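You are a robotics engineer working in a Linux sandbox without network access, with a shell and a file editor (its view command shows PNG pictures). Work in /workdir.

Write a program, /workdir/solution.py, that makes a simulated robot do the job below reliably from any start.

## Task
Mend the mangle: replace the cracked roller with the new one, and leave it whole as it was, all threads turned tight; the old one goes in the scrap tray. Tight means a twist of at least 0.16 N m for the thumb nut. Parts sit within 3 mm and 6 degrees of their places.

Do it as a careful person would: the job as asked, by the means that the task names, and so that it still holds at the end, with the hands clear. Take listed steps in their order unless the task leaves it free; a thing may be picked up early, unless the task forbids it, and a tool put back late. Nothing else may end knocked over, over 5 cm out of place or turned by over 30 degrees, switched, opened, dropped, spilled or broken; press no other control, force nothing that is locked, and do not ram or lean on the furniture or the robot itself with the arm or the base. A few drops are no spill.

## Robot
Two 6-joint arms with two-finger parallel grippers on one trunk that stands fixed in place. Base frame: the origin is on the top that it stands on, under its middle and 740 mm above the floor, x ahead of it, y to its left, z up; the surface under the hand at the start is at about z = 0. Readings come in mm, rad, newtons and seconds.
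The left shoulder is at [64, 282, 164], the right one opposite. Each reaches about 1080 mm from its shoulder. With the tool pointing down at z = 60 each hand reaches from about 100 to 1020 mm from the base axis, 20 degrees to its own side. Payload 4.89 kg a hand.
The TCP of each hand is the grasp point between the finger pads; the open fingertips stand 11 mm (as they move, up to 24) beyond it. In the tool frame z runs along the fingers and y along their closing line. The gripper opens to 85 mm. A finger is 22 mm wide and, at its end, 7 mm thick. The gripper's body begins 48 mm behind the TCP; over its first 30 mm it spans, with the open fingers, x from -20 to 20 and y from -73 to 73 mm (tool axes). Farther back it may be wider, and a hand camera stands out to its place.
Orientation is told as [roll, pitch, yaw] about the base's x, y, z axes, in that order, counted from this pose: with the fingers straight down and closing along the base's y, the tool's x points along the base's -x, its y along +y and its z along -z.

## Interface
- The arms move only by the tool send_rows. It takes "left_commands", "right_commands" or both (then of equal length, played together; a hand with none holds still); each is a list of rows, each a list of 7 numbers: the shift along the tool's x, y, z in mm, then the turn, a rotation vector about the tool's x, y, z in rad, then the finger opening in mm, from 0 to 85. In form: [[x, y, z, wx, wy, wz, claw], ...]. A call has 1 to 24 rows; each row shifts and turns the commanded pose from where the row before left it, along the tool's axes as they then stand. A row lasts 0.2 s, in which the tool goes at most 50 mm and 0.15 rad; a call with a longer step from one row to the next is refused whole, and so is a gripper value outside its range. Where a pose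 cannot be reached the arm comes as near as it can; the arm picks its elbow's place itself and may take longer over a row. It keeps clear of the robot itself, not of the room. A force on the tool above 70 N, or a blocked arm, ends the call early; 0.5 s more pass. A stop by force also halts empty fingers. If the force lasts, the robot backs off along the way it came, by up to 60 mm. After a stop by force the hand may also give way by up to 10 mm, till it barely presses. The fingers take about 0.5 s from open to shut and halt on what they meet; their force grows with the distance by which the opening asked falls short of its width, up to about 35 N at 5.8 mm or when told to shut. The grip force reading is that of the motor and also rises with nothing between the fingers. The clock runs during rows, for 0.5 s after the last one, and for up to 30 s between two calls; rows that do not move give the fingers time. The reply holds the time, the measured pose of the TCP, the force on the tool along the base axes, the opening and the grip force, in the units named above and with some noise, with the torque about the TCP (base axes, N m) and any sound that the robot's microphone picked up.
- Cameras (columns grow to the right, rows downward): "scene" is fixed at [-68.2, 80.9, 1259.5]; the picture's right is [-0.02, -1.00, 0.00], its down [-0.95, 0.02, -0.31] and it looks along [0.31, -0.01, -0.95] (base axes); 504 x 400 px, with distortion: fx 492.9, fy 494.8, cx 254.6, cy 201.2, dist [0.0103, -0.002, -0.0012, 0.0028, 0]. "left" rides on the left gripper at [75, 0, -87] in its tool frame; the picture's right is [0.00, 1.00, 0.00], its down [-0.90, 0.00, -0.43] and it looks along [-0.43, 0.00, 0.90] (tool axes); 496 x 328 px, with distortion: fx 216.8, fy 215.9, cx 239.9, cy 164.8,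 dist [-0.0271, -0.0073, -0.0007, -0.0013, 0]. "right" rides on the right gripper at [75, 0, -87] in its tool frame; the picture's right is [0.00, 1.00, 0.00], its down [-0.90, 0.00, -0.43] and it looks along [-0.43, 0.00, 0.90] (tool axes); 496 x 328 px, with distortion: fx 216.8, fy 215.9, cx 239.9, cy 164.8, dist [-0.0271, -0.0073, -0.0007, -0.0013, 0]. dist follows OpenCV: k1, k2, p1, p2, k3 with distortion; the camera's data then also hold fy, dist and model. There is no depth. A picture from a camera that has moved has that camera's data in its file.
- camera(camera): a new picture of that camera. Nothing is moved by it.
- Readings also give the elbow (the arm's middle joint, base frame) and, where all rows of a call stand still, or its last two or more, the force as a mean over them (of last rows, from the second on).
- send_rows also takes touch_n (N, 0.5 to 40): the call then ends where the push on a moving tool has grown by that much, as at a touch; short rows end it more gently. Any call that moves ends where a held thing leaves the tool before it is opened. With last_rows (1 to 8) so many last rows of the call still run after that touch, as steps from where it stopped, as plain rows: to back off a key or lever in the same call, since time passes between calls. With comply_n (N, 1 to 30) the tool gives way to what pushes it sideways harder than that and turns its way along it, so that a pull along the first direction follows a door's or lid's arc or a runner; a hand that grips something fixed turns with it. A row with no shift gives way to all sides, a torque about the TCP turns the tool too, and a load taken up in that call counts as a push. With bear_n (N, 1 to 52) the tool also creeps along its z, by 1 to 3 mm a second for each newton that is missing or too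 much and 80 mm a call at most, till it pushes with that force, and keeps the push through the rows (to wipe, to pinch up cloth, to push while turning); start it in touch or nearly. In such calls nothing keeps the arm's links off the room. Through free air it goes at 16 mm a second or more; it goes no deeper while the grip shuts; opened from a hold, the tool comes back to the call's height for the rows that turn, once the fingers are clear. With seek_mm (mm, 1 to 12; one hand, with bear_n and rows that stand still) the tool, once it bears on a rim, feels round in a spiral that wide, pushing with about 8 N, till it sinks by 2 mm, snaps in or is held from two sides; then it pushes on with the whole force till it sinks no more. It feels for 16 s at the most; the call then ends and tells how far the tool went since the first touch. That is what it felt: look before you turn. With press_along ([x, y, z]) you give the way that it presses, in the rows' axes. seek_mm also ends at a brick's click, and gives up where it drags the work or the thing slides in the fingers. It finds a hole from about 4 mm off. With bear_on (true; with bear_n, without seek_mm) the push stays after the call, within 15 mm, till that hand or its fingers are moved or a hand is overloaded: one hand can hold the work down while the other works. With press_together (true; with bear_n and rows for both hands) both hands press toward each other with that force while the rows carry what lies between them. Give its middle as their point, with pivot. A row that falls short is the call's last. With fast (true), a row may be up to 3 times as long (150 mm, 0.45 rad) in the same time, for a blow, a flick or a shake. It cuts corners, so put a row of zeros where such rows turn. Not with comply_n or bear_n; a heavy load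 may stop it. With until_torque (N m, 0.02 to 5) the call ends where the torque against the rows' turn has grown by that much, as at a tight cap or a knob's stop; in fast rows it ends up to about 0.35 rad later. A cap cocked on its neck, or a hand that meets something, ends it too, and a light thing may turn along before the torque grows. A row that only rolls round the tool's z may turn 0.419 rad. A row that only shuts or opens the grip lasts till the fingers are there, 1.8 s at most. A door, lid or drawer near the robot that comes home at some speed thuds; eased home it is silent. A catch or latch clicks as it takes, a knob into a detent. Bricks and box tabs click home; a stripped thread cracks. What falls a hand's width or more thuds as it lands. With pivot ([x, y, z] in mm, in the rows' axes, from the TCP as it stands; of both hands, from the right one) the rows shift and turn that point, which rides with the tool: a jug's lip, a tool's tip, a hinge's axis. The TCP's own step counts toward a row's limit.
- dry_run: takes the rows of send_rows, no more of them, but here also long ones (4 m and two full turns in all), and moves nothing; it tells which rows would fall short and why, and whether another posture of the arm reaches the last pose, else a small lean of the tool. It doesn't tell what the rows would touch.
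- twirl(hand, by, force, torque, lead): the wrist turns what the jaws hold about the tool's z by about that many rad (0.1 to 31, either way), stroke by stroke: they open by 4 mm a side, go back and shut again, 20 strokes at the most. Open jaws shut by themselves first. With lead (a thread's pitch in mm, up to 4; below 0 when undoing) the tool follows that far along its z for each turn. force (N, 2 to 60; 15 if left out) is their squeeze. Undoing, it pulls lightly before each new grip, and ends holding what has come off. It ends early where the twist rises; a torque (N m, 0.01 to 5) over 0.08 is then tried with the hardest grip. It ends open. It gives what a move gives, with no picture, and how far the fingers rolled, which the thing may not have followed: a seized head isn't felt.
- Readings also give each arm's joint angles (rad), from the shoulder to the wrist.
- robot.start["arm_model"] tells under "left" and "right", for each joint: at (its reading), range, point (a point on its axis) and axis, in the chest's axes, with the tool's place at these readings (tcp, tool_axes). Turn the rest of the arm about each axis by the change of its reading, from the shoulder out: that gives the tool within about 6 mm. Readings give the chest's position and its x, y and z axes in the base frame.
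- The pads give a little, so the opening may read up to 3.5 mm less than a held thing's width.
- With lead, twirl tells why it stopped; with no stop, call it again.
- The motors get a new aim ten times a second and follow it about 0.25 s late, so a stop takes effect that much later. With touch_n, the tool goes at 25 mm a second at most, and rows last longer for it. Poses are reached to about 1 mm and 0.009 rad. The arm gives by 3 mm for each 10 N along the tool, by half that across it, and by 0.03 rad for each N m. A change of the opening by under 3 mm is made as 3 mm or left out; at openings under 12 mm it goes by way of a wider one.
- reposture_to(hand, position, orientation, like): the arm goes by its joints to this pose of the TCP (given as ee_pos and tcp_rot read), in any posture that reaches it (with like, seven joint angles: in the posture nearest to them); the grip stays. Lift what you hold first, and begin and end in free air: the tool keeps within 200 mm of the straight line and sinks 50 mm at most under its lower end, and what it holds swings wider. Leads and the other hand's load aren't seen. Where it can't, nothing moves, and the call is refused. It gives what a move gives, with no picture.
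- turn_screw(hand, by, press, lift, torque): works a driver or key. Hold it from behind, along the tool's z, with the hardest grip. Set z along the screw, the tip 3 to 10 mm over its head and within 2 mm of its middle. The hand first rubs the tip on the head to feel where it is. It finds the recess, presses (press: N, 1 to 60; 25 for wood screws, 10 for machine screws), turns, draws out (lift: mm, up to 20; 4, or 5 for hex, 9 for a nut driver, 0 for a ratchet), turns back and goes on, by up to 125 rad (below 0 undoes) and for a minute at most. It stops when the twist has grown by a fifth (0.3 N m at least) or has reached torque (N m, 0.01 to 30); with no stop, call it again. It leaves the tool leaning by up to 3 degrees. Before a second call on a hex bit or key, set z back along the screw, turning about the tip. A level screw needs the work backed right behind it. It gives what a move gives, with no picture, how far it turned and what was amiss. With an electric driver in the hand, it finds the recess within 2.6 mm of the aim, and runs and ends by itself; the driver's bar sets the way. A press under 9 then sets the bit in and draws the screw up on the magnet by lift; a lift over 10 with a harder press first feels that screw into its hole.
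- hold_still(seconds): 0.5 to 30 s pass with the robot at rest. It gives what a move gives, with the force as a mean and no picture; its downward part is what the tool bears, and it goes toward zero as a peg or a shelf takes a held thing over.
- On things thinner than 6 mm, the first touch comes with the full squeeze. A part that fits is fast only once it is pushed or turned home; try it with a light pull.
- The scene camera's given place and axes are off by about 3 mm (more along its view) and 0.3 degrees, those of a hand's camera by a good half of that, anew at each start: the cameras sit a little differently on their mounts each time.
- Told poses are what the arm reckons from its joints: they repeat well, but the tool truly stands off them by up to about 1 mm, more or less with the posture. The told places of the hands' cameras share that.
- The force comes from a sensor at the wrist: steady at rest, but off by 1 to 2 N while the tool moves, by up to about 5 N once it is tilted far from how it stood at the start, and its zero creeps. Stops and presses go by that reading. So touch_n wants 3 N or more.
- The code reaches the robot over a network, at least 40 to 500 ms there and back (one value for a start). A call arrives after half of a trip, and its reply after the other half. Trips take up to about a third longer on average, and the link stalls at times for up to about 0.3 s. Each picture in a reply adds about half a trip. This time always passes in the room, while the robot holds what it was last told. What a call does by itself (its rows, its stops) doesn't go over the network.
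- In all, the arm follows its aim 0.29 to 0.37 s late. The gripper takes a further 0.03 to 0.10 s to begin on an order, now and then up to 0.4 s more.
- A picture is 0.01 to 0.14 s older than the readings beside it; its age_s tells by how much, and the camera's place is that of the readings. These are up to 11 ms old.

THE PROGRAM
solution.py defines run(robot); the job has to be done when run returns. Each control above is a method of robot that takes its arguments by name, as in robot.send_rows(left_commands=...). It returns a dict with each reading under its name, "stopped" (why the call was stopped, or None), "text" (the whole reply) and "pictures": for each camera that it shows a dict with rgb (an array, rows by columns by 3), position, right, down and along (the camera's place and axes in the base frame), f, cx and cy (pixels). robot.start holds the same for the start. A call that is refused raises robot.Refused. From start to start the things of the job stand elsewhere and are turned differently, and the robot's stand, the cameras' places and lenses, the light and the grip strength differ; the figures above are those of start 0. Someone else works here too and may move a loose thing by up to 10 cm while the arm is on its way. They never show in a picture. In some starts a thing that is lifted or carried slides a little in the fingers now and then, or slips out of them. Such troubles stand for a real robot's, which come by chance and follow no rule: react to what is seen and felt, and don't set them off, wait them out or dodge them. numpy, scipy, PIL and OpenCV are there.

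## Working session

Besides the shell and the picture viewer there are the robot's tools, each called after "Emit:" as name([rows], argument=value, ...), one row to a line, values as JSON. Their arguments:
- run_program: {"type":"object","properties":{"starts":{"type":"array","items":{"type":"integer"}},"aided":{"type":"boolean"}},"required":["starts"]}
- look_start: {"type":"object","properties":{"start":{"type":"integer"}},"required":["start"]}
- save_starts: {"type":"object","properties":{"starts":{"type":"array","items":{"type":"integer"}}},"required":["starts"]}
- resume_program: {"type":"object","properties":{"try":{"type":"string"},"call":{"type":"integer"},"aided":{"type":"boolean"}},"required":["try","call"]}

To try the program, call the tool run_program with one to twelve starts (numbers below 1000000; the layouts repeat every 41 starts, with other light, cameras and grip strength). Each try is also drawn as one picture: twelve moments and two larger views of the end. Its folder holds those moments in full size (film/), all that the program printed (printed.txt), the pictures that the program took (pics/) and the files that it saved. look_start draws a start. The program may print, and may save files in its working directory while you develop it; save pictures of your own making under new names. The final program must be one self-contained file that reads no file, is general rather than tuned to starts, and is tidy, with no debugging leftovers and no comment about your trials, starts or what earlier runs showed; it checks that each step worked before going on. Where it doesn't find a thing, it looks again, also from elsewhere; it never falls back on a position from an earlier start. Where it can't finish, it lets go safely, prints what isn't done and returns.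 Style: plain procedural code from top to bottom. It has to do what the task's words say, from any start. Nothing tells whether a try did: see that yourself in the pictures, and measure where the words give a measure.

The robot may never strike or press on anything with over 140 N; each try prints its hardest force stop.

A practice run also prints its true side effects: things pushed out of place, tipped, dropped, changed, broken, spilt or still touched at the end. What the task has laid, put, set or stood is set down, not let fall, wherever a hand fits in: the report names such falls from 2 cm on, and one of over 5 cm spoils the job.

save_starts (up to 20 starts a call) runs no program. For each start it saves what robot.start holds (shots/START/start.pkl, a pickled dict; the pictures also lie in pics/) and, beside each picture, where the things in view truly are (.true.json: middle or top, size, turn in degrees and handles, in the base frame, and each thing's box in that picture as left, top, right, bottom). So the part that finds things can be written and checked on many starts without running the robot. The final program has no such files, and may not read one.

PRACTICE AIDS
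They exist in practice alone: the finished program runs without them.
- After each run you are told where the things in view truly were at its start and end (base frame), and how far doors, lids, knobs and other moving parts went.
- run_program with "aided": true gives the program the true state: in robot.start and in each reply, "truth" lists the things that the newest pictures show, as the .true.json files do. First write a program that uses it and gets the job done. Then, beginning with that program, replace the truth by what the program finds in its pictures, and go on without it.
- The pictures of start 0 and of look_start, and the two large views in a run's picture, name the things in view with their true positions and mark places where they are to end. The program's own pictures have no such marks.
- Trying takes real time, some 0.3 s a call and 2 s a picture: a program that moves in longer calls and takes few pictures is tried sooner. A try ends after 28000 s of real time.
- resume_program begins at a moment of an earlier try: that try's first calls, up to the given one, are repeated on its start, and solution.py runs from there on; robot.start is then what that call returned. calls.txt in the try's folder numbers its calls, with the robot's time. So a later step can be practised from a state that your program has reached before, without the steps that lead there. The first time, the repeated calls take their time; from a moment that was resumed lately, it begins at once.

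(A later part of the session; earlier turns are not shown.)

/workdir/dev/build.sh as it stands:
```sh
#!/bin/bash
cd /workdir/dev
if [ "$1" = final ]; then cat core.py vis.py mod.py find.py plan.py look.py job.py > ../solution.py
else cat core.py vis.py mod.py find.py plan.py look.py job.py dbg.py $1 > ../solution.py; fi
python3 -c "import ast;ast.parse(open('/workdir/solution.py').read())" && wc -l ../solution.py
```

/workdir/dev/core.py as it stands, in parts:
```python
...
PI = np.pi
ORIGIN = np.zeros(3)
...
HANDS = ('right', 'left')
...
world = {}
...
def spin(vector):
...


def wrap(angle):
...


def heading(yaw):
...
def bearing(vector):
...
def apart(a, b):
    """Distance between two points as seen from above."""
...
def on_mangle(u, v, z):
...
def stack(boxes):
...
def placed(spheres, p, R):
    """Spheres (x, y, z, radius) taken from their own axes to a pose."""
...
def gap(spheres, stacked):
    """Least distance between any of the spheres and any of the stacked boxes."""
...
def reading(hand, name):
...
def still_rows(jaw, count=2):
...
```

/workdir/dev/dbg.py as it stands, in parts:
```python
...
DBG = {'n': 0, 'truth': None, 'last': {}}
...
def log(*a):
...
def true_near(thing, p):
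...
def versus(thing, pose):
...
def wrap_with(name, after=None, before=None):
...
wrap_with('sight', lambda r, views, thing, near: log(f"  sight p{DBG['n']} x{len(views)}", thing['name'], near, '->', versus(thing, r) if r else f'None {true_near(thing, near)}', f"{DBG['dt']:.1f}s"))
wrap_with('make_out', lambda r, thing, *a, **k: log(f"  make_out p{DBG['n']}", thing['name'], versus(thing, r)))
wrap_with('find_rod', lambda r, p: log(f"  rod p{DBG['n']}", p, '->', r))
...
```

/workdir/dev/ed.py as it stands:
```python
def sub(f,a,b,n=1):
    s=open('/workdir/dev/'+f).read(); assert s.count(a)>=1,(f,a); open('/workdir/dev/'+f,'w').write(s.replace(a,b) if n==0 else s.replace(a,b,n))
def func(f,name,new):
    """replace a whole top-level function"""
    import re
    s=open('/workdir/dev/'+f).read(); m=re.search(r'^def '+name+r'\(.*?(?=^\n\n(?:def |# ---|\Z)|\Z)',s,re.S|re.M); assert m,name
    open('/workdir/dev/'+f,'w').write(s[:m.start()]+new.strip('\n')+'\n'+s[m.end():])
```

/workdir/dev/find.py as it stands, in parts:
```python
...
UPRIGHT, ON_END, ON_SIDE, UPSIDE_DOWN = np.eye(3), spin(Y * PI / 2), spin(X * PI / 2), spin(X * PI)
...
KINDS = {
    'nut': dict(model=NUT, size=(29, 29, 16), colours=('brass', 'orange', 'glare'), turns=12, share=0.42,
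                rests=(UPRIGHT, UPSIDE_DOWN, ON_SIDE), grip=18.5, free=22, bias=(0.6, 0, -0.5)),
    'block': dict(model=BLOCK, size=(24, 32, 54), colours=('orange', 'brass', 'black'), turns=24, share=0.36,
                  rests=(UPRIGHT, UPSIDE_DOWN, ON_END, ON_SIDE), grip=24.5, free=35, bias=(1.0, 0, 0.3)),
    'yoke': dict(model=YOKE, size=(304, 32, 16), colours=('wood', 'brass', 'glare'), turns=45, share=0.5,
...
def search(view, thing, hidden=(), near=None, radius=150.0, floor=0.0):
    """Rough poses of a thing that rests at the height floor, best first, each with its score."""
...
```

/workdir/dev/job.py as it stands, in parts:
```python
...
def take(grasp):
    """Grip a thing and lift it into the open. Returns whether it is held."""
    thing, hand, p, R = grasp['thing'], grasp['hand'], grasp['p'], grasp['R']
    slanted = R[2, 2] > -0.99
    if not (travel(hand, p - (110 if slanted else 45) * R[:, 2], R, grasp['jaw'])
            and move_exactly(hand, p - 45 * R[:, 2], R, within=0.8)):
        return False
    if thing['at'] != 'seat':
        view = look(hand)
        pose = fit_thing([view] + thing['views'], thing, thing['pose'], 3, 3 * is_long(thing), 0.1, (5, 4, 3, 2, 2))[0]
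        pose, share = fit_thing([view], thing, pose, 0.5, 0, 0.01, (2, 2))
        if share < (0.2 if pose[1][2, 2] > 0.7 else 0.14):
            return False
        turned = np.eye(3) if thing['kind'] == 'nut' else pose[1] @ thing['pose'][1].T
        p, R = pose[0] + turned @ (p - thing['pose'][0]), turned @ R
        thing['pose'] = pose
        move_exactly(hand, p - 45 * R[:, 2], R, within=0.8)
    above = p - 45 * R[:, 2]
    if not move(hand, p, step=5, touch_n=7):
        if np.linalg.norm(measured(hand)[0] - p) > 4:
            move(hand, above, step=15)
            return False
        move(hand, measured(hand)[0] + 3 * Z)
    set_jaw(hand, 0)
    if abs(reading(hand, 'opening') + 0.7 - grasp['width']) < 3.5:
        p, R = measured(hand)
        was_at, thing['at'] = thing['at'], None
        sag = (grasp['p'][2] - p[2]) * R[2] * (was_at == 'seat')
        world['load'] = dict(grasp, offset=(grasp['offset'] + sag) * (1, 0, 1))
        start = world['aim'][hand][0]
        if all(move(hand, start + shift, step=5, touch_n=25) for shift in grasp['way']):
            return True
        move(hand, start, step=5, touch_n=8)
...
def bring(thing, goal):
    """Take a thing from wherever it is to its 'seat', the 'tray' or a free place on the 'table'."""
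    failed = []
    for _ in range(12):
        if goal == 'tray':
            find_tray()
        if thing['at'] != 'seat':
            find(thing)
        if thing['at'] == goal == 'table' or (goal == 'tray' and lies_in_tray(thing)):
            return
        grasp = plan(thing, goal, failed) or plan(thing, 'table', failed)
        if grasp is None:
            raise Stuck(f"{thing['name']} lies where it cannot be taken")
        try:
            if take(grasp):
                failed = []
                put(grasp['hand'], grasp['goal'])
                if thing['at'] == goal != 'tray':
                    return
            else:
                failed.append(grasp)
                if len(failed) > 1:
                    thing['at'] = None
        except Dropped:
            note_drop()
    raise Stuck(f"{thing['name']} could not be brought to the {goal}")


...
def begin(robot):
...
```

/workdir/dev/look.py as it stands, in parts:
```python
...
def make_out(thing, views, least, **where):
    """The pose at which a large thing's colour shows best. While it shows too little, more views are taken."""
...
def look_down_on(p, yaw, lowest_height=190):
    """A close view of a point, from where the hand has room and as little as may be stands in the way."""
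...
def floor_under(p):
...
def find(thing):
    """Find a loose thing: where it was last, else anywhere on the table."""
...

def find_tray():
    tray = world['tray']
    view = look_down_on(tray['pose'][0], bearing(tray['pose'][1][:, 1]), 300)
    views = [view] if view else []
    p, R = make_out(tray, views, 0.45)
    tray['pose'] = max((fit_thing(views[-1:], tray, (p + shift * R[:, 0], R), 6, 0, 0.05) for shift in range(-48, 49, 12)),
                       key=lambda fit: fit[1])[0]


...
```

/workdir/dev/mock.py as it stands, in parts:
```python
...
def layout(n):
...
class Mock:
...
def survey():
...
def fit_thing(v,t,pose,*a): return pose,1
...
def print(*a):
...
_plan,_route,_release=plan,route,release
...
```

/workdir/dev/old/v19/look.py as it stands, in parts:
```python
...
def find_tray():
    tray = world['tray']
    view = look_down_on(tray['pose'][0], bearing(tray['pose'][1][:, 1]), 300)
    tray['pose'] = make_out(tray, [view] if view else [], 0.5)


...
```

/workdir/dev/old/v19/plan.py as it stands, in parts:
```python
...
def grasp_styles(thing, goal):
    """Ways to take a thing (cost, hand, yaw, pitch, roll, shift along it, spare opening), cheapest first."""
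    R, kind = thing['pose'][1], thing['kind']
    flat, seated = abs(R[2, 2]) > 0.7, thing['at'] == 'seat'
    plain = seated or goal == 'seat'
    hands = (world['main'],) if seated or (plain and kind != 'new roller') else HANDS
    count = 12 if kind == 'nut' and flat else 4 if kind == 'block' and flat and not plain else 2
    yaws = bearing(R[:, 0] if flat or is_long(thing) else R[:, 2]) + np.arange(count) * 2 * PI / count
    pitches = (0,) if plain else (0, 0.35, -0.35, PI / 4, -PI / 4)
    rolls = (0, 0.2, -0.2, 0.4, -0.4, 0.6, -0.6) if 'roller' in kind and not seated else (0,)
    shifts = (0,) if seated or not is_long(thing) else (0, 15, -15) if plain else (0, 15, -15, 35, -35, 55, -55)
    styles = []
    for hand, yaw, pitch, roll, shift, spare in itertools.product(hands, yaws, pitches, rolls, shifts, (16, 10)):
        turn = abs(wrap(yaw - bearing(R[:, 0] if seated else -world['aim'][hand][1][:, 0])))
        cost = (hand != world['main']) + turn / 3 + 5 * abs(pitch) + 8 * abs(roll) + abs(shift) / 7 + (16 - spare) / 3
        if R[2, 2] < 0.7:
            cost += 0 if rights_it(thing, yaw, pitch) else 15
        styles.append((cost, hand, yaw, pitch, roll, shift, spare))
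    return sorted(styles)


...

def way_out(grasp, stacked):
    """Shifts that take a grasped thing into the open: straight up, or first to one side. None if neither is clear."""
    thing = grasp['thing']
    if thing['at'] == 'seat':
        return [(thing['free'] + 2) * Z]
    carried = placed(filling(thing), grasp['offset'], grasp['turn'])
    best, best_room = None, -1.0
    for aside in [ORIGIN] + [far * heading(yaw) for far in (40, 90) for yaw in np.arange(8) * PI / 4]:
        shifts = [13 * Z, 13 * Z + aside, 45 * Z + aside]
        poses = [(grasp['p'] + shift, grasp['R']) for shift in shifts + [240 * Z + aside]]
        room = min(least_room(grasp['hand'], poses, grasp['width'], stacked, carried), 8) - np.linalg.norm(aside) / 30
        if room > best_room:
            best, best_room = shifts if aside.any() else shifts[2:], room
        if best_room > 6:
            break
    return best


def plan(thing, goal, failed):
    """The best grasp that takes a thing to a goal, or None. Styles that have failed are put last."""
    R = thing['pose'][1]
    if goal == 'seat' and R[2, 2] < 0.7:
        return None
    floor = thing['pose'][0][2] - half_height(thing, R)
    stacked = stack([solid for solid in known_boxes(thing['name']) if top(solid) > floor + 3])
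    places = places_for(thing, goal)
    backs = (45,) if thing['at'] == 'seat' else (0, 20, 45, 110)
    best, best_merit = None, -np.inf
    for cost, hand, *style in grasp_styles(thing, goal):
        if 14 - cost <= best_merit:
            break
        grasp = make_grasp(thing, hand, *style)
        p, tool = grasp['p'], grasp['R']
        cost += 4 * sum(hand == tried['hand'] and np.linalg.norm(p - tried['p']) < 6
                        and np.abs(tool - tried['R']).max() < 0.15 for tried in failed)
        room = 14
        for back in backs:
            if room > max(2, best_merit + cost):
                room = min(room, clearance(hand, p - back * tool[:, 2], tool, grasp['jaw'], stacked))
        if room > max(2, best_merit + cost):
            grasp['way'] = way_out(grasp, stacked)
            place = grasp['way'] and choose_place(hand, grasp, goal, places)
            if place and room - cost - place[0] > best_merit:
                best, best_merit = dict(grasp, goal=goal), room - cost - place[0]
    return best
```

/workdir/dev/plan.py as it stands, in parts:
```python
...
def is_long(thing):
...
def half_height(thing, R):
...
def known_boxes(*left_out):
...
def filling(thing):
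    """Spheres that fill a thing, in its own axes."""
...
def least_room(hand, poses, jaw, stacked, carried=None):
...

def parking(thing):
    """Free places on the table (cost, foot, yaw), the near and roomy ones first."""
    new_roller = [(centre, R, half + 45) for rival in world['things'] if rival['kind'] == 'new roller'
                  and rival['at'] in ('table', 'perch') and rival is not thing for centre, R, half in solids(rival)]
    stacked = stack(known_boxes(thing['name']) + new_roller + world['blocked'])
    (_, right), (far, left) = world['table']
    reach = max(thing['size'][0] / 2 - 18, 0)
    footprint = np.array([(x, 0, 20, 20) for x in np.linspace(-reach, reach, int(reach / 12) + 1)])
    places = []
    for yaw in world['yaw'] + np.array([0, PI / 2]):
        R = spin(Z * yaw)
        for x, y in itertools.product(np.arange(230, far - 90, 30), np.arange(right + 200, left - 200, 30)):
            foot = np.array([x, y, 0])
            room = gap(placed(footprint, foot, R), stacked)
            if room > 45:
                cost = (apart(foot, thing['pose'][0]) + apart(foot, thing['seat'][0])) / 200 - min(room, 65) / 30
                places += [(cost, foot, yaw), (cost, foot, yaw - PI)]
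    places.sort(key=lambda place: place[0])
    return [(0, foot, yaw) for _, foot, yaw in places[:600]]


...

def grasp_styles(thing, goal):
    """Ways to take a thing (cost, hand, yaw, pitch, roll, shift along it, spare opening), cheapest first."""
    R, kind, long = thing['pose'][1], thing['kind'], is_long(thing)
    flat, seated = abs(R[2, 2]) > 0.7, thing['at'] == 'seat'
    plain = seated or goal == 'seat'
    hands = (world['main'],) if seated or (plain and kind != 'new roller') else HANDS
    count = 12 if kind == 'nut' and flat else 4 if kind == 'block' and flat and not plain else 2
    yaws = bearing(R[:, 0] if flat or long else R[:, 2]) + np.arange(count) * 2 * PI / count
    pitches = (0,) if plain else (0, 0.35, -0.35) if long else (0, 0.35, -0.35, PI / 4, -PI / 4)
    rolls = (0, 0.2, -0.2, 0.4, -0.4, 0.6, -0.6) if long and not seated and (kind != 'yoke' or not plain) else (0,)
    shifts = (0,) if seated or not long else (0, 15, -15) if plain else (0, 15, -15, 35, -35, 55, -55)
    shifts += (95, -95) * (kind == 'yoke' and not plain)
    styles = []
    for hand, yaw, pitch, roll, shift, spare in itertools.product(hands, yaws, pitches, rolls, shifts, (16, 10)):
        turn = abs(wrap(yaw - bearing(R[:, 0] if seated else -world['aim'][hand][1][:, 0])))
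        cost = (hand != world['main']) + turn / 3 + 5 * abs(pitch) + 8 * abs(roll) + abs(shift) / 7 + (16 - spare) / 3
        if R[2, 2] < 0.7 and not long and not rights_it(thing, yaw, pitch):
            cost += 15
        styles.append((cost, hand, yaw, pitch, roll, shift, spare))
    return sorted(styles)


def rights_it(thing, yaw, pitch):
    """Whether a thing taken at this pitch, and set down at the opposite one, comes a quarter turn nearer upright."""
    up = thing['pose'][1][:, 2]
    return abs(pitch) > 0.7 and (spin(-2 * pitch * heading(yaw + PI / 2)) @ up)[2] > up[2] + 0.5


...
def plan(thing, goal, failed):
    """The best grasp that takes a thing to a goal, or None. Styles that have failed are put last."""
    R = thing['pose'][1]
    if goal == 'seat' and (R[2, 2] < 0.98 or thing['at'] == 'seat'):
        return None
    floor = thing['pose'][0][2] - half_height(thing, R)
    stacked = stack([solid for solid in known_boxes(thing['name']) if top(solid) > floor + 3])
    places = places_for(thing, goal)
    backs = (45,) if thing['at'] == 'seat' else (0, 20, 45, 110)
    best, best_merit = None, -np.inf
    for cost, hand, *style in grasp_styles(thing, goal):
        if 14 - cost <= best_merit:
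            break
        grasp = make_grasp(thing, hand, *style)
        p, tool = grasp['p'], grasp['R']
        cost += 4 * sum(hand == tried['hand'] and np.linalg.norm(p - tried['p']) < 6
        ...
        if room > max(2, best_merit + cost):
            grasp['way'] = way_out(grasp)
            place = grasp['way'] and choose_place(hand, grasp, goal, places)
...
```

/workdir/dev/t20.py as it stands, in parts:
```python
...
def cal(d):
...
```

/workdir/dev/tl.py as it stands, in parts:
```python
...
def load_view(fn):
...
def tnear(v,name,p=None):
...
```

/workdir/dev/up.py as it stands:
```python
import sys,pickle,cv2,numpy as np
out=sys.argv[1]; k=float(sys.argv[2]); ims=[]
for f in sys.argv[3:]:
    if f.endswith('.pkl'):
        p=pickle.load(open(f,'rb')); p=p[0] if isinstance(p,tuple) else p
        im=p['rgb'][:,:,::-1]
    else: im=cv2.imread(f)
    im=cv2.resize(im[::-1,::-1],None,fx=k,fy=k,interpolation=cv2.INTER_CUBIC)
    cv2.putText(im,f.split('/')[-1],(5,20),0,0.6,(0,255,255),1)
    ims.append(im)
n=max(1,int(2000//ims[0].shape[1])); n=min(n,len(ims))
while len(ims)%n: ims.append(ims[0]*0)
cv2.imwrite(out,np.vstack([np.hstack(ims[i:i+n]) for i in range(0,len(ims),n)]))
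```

```bash
cd /workdir/dev; cat > e2.py <<'E'
from ed import *
func('plan.py','way_out','''
def way_out(grasp, stacked):
    """Shifts that take a grasped thing into the open: straight up, or first to one side. None if neither is clear."""
    thing, hand, width = grasp['thing'], grasp['hand'], grasp['width']
    if thing['at'] == 'seat':
        return [(thing['free'] + 2) * Z]
    carried, lying = placed(filling(thing), grasp['offset'], grasp['turn']), placed(filling(thing), *thing['pose'])
    untouched = stack([solid for solid in known_boxes(thing['name']) if gap(lying, stack([solid])) > 3])
    best, best_room = None, -1.0
    for aside in [ORIGIN] + [far * heading(yaw) for far in (40, 90) for yaw in np.arange(8) * PI / 4]:
        shifts = [13 * Z, 13 * Z + aside, 45 * Z + aside]
        poses = [(grasp['p'] + shift, grasp['R']) for shift in shifts + [240 * Z + aside]]
        room = min(least_room(hand, poses, width, stacked if aside.any() else untouched, carried),
                   least_room(hand, poses, width, stacked), 8) - np.linalg.norm(aside) / 30
        if room > best_room:
            best, best_room = shifts if aside.any() else shifts[2:], room
        if best_room > 6:
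            break
    return best
''')
sub('plan.py',"grasp['way'] = way_out(grasp)","grasp['way'] = way_out(grasp, stacked)")
sub('plan.py','''    rolls = (0, 0.2, -0.2, 0.4, -0.4, 0.6, -0.6) if long and not seated and (kind != 'yoke' or not plain) else (0,)
    shifts = (0,) if seated or not long else (0, 15, -15) if plain else (0, 15, -15, 35, -35, 55, -55)
    shifts += (95, -95) * (kind == 'yoke' and not plain)
''','''    rolls = (0, 0.2, -0.2, 0.4, -0.4, 0.6, -0.6) if 'roller' in kind and not seated else (0,)
    shifts = (0,) if seated or not long else (0, 15, -15) if plain else (0, 15, -15, 35, -35, 55, -55)
    if kind == 'yoke' and not plain:
        rolls, shifts = (0, 0.2, -0.2, 0.4, -0.4), (0, 30, -30, 60, -60, 95, -95)
''')
sub('job.py',"- grasp['width']) < 3.5:","- grasp['width']) < 4.5:")
E
python3 e2.py; cat > t22.py <<'E'
exec(open('t20.py').read().split("if __name__")[0])
tray=dict(KINDS['tray'],kind='tray',name='t')
E=[]
for d in sorted(glob.glob('/workdir/runs/01[89]*')):
    cal(d)
    for f in sorted(glob.glob(d+'/p*findtray*')):
        v=load_view(f); t=tnear(v,'scrap tray'); c=np.array(t['centre'],float)
        s,(p,R)=search(v,tray)[0]
        fs=sorted((fit_thing([v],tray,(p+sh*R[:,0],R),6,0,0.05) for sh in range(-48,49,12)),key=lambda f:-f[1])
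        (q,Q),share=fs[0]; other=max([f[1] for f in fs if apart(f[0][0],q)>8]+[0])
        E.append((s,apart(p,c),share,other,apart(q,c)))
        if apart(q,c)>3 or s<0.55: print(f[-40:],np.round(E[-1],2),q-c)
E=np.array(E); print(len(E),E.min(0),E.mean(0),E.max(0))
E
python3 t22.py
cat > mc.py <<'E'
import sys; sys.argv=sys.argv; __name__='x'
exec(open('mock.py').read())
import builtins
rng=np.random.default_rng(int(sys.argv[2])); name=sys.argv[1]; N=int(sys.argv[3])
bad=0; tot=0; T0=time.time()
for it in range(N):
    n=int(rng.integers(41)); T=layout(n); LOG=[]; PARK=[]; m=Mock(n); begin(m); things=survey(); th=things[name]
    gone={'nut':0,'yoke':2,'block':3,'roller':5}[name.split()[-1]]
    for k in ['the right nut','the left nut','the yoke','the right block','the left block'][:gone]:
        t=things[k]; c,foot,yaw=parking(t)[0]; t.update(at='table',pose=(foot+t['size'][2]/2*Z,spin(Z*yaw)))
    if name=='the new roller': things['the cracked roller'].update(at='tray',pose=(world['tray']['pose'][0]+10*Z,UPRIGHT))
    st=stack(known_boxes(name))
    for _ in range(500):
        rest=th['rests'][rng.integers(len(th['rests']))]; yaw=rng.uniform(0,2*PI) if not is_long(th) or rng.random()<0.4 else PI/2+rng.normal()*0.2
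        R=spin(Z*yaw)@rest; p=on_mangle(rng.uniform(-150,150),rng.uniform(-230,200),0); h=half_height(th,R)
        p[2]=h+(floor_under(p+30*Z) if not is_long(th) else 0)
        if gap(placed(filling(th),p,R),st)>-0.5 and p[0]>150: break
    th.update(at='table',pose=(p,R)); t0=time.time(); g=_plan(th,'table',[]); tot+=1
    right=g and (R[2,2]>0.7 or is_long(th) or abs(g['laid'][0])>0.7)
    if not g: bad+=1; builtins.print('none',n,p-world['origin'],round(np.degrees(yaw)),R[2],f'{time.time()-t0:.0f}s',flush=True)
builtins.print(name,bad,'of',tot,f'{time.time()-T0:.0f}s')
E
(timeout 500 python3 mc.py 'the right nut' 1 60 > mc1.txt 2>&1;timeout 500 python3 mc.py 'the right block' 1 60 >> mc1.txt 2>&1) & (timeout 500 python3 mc.py 'the yoke' 1 40 > mc2.txt 2>&1; timeout 400 python3 mc.py 'the cracked roller' 1 40 >> mc2.txt 2>&1); wait; cat mc1.txt mc2.txt
```

```text
runs/018_start37/p009_findtray_right.pkl [0.76 2.4  0.44 0.41 3.34] [3.33 0.2  0.  ]
/runs/018_start4/p008_findtray_right.pkl [ 0.77  0.6   0.41  0.41 11.81] [-11.8   -0.48   0.  ]
/runs/018_start7/p007_findtray_right.pkl [1.   2.08 0.39 0.37 3.8 ] [ 3.73 -0.72 -0.  ]
/runs/018_start9/p008_findtray_right.pkl [ 0.48 56.72  0.13  0.1  53.75] [-2.01 53.71  0.  ]
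runs/019_start16/p008_findtray_right.pkl [ 0.78  2.28  0.4   0.4  12.69] [-12.66  -0.95   0.  ]
none 31 [  9. -32.  26.] 14 [0. 1. 0.] 0s
none 32 [  3. -10.  20.] 302 [0. 0. 1.] 0s
none 19 [-76. 100.  15.] 238 [0. 1. 0.] 0s
none 25 [ -77. -120.   15.] 359 [0. 1. 0.] 0s
none 3 [-24.  56.  26.] 135 [0. 1. 0.] 0s
none 5 [-15. -72.  20.] 131 [ 0.  0. -1.] 0s
none 5 [142. 103.  15.] 208 [0. 1. 0.] 0s
none 32 [ 42. -66.  27.] 130 [0. 1. 0.] 0s
none 18 [-71. 135.  14.] 360 [0. 1. 0.] 0s
none 12 [ 39. -74.  20.] 290 [0. 0. 1.] 0s
none 24 [-16. -70.  26.] 10 [0. 1. 0.] 0s
none 15 [-127.  184.   15.] 90 [0. 1. 0.] 0s
none 14 [ 9. 33. 20.] 279 [ 0.  0. -1.] 0s
none 10 [  32. -215.   15.] 234 [0. 1. 0.] 2s
none 26 [15. 10. 20.] 100 [0. 0. 1.] 0s
the right nut 15 of 60 13s
none 31 [  76. -166.   12.] 184 [-1.  0.  0.] 0s
none 33 [-76. 100.  27.] 238 [ 0.  0. -1.] 0s
none 8 [-118.   42.   12.] 152 [-1.  0.  0.] 0s
none 37 [ 82. 110.  16.] 350 [0. 1. 0.] 0s
none 31 [  70. -149.   12.] 45 [-1.  0.  0.] 0s
none 35 [-36. -13.  24.] 137 [-1.  0.  0.] 0s
none 21 [-87. 159.  12.] 159 [-1.  0.  0.] 0s
none 39 [125.  58.  12.] 283 [-1.  0.  0.] 0s
none 17 [-34.  11.  28.] 20 [0. 1. 0.] 0s
none 34 [-30. 177.  12.] 90 [-1.  0.  0.] 0s
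none 33 [-2. -5. 28.] 88 [0. 1. 0.] 0s
none 37 [-37.  38.  39.] 175 [0. 0. 1.] 0s
none 33 [ 94. 191.  16.] 340 [0. 1. 0.] 0s
the right block 13 of 60 19s
none 32 [-13. 174.  16.] 23 [0. 1. 0.] 8s
the yoke 1 of 40 20s
none 33 [-80.  78.  21.] 87 [0. 0. 1.] 2s
none 37 [-80. 159.  21.] 87 [0. 0. 1.] 1s
the cracked roller 2 of 40 27sTraceback (most recent call last):
  File "/workdir/dev/t22.py", line 7, in <module>
    v=load_view(f); t=tnear(v,'scrap tray'); c=np.array(t['centre'],float)
                                                        ~^^^^^^^^^^
TypeError: 'NoneType' object is not subscriptable
```

```bash
cd /workdir/dev; cat > e3.py <<'E'
from ed import *
func('look.py','find_tray','''
def find_tray():
    tray = world['tray']
    view = look_down_on(tray['pose'][0], bearing(tray['pose'][1][:, 1]), 300)
    tray['pose'] = make_out(tray, [view] if view else [], 0.55)
''')
sub('job.py','''        if goal == 'tray':
            find_tray()
        if thing['at'] != 'seat':
            find(thing)
''','''        if thing['at'] != 'seat':
            find(thing)
        if goal == 'tray':
            find_tray()
''')
func('plan.py','grasp_styles','''
def grasp_styles(thing, goal):
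    """Ways to take a thing (cost, hand, yaw, pitch, roll, shift along it, spare opening), cheapest first."""
    R, kind, seated = thing['pose'][1], thing['kind'], thing['at'] == 'seat'
    flat, plain = abs(R[2, 2]) > 0.7 or is_long(thing), seated or goal == 'seat'
    hands = (world['main'],) if seated or (plain and kind != 'new roller') else HANDS
    count = 12 if kind == 'nut' and flat else 2 if plain or is_long(thing) else 4
    yaws = bearing(R[:, 0] if flat else R[:, 2]) + np.arange(count) * 2 * PI / count
    pitches, rolls, shifts = STYLES['seated' if seated else kind.split()[-1] + ' to seat' * plain]
    styles = []
    for hand, yaw, pitch, roll, shift, spare in itertools.product(
            hands, yaws, *[{0, *sizes, *np.negative(sizes)} for sizes in (pitches, rolls, shifts)], (16, 10)):
        turn = abs(wrap(yaw - bearing(R[:, 0] if seated else -world['aim'][hand][1][:, 0])))
        cost = (hand != world['main']) + turn / 3 + 5 * abs(pitch) + 8 * abs(roll) + abs(shift) / 7 + (16 - spare) / 3
        if R[2, 2] < 0.7 and not is_long(thing) and not rights_it(thing, yaw, pitch):
            cost += 15
        styles.append((cost, hand, yaw, pitch, roll, shift, spare))
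    return sorted(styles)
''')
sub('plan.py','''def parking(thing):''','''# The pitches, rolls and shifts along a thing that a grasp may have, either way.
STYLES = {
    'seated': ((), (), ()),
    'nut to seat': ((), (), ()), 'nut': ((0.35, PI / 4, 1.15), (0.25,), ()),
    'block to seat': ((), (), ()), 'block': ((0.35, PI / 4, 1.15), (0.25,), ()),
    'yoke to seat': ((), (), (15,)), 'yoke': ((0.35,), (0.2, 0.4), (30, 60, 95)),
    'roller to seat': ((), (0.2, 0.4, 0.6), (15,)), 'roller': ((0.35,), (0.2, 0.4, 0.6, 0.85), (15, 35, 55)),
}


def parking(thing):''')
sub('plan.py',"    return abs(pitch) > 0.7 and (spin","    return abs(pitch) == PI / 4 and (spin")
E
python3 e3.py
(timeout 500 python3 mc.py 'the right nut' 1 100 > mc1.txt 2>&1) & (timeout 500 python3 mc.py 'the right block' 1 100 > mc2.txt 2>&1); wait; cat mc1.txt mc2.txt; python3 up.py v.png 1.3 ../runs/018_start9/p008*
```

```text
none 31 [  9. -32.  26.] 14 [0. 1. 0.] 3s
none 32 [  3. -10.  20.] 302 [0. 0. 1.] 1s
none 3 [-24.  56.  26.] 135 [0. 1. 0.] 0s
none 5 [-15. -72.  20.] 131 [ 0.  0. -1.] 1s
none 5 [142. 103.  15.] 208 [0. 1. 0.] 0s
none 32 [ 42. -66.  27.] 130 [0. 1. 0.] 0s
none 24 [-16. -70.  26.] 10 [0. 1. 0.] 0s
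none 15 [-127.  184.   15.] 90 [0. 1. 0.] 0s
none 14 [ 9. 33. 20.] 279 [ 0.  0. -1.] 2s
none 10 [  32. -215.   15.] 234 [0. 1. 0.] 3s
none 34 [  25. -202.   15.] 234 [0. 1. 0.] 0s
none 17 [-2. -5. 20.] 88 [0. 0. 1.] 1s
none 37 [-37.  38.  20.] 175 [0. 0. 1.] 1s
none 33 [-18.  42.  20.] 159 [ 0.  0. -1.] 1s
none 18 [  10. -162.    8.] 141 [ 0.  0. -1.] 0s
none 10 [ -32. -171.    8.] 37 [0. 0. 1.] 1s
the right nut 16 of 100 40s
none 33 [-76. 100.  27.] 238 [ 0.  0. -1.] 0s
none 35 [-36. -13.  24.] 137 [-1.  0.  0.] 0s
none 33 [-2. -5. 28.] 88 [0. 1. 0.] 1s
none 37 [-37.  38.  39.] 175 [0. 0. 1.] 0s
none 4 [ -20. -228.   12.] 308 [-1.  0.  0.] 5s
none 11 [-17.  20.  28.] 191 [0. 1. 0.] 0s
none 32 [13. 39. 28.] 40 [0. 1. 0.] 0s
the right block 7 of 100 44s
```

View /workdir/dev/v.png

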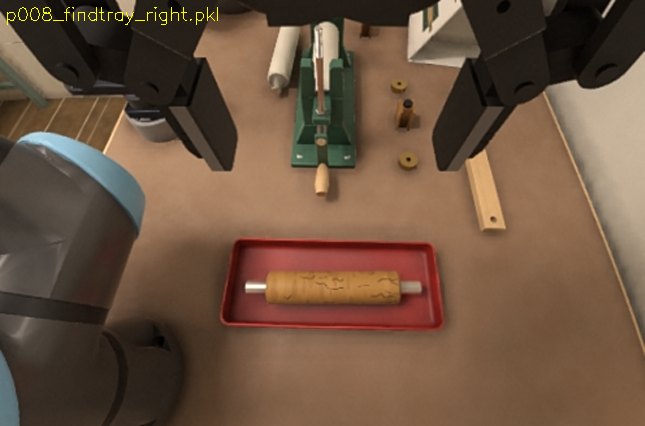

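```bash
cd /workdir/dev; cat > e4.py <<'E'
from ed import *
sub('look.py',"make_out(tray, [view] if view else [], 0.55)","make_out(tray, [view] if view else [], 0.5)")
sub('dbg.py',"wrap_with('make_out'","""wrap_with('trace', lambda r, thing, near: log(f"  trace p{DBG['n']}", thing['name'], near, '->', versus(thing, thing['pose']) + ' ' + thing['at'] + f" axis {thing['pose'][1][:, 0].round(2).tolist()}" if r else f'None {true_near(thing, near)}', f"{DBG['dt']:.1f}s"))
wrap_with('make_out'""")
E
python3 e4.py; cat > sab.py <<'E'


# ======== practice harness: opens the fingers on purpose, to rehearse the recovery
SAB = {'rng': None, 'armed': False, 'first': True}
_send0, _bring0, _take0 = send, bring, take


def bring(thing, goal):
    if SAB['rng'] is None:
        SAB['rng'] = np.random.default_rng(int(world['robot'].start['pictures']['scene']['rgb'].sum()) + SALT)
    SAB['first'] = True
    return _bring0(thing, goal)


def take(grasp):
    SAB['armed'] = False
    r = _take0(grasp)
    if r:
        SAB['armed'] = SAB['first'] and SAB['rng'].random() < FOCUS[grasp['thing']['kind'].split()[-1]]
        SAB['first'], SAB['at'] = False, SAB['rng'].uniform(0, REACH)
    return r


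def send(hand, rows, **o):
    load = world['load']
    if load and SAB['armed'] and not o:
        p, R = world['aim'][hand]; seat = load['thing']['seat'][0]; leaving = load['goal'] != 'seat'
        for n, row in enumerate(rows):
            p, R = p + R @ row[:3], R @ spin(row[3:6])
            if (apart(p, seat) > SAB['at']) == leaving:
                SAB['armed'] = False
                rows = [list(r) for r in rows[:n + 1]] + still_rows(0, 1) + still_rows(min(85, reading(hand, 'opening') + 12), 3)
                world['load'] = None
                _send0(hand, rows); world['load'] = load
                return _send0(hand, still_rows(0, 4))
    return _send0(hand, rows, **o)


SALT, REACH, FOCUS = 0, 170, dict(nut=0, block=0, yoke=1, roller=1)
E
./build.sh sab.py; python3 mock.py 0 33 | cut -c1-200
```

```text
1609 ../solution.py
0 o [298.  50.] right 88/88 [new roller>seat r e[ 0.  0. 23.] off[0. 0. 8.] j58 way[ 0.  0. 45.] 0.0s] park n[ 112. -205.]| n[142.  95.]| y[232. -85.]- b[ 142. -115.]| b[142.   5.]| rows 1276 9s
33 o [248. 250.] right 33/5 [new roller>seat none 0.1s] [new roller>table r e[ -36.  -16. -173.] off[ 5.  0. 21.] j58 way[ 0.  0. 45.] 0.5s] [new roller>seat r e[ 0. -0. 90.] off[0. 0. 8.] j58 way[ 0.
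```

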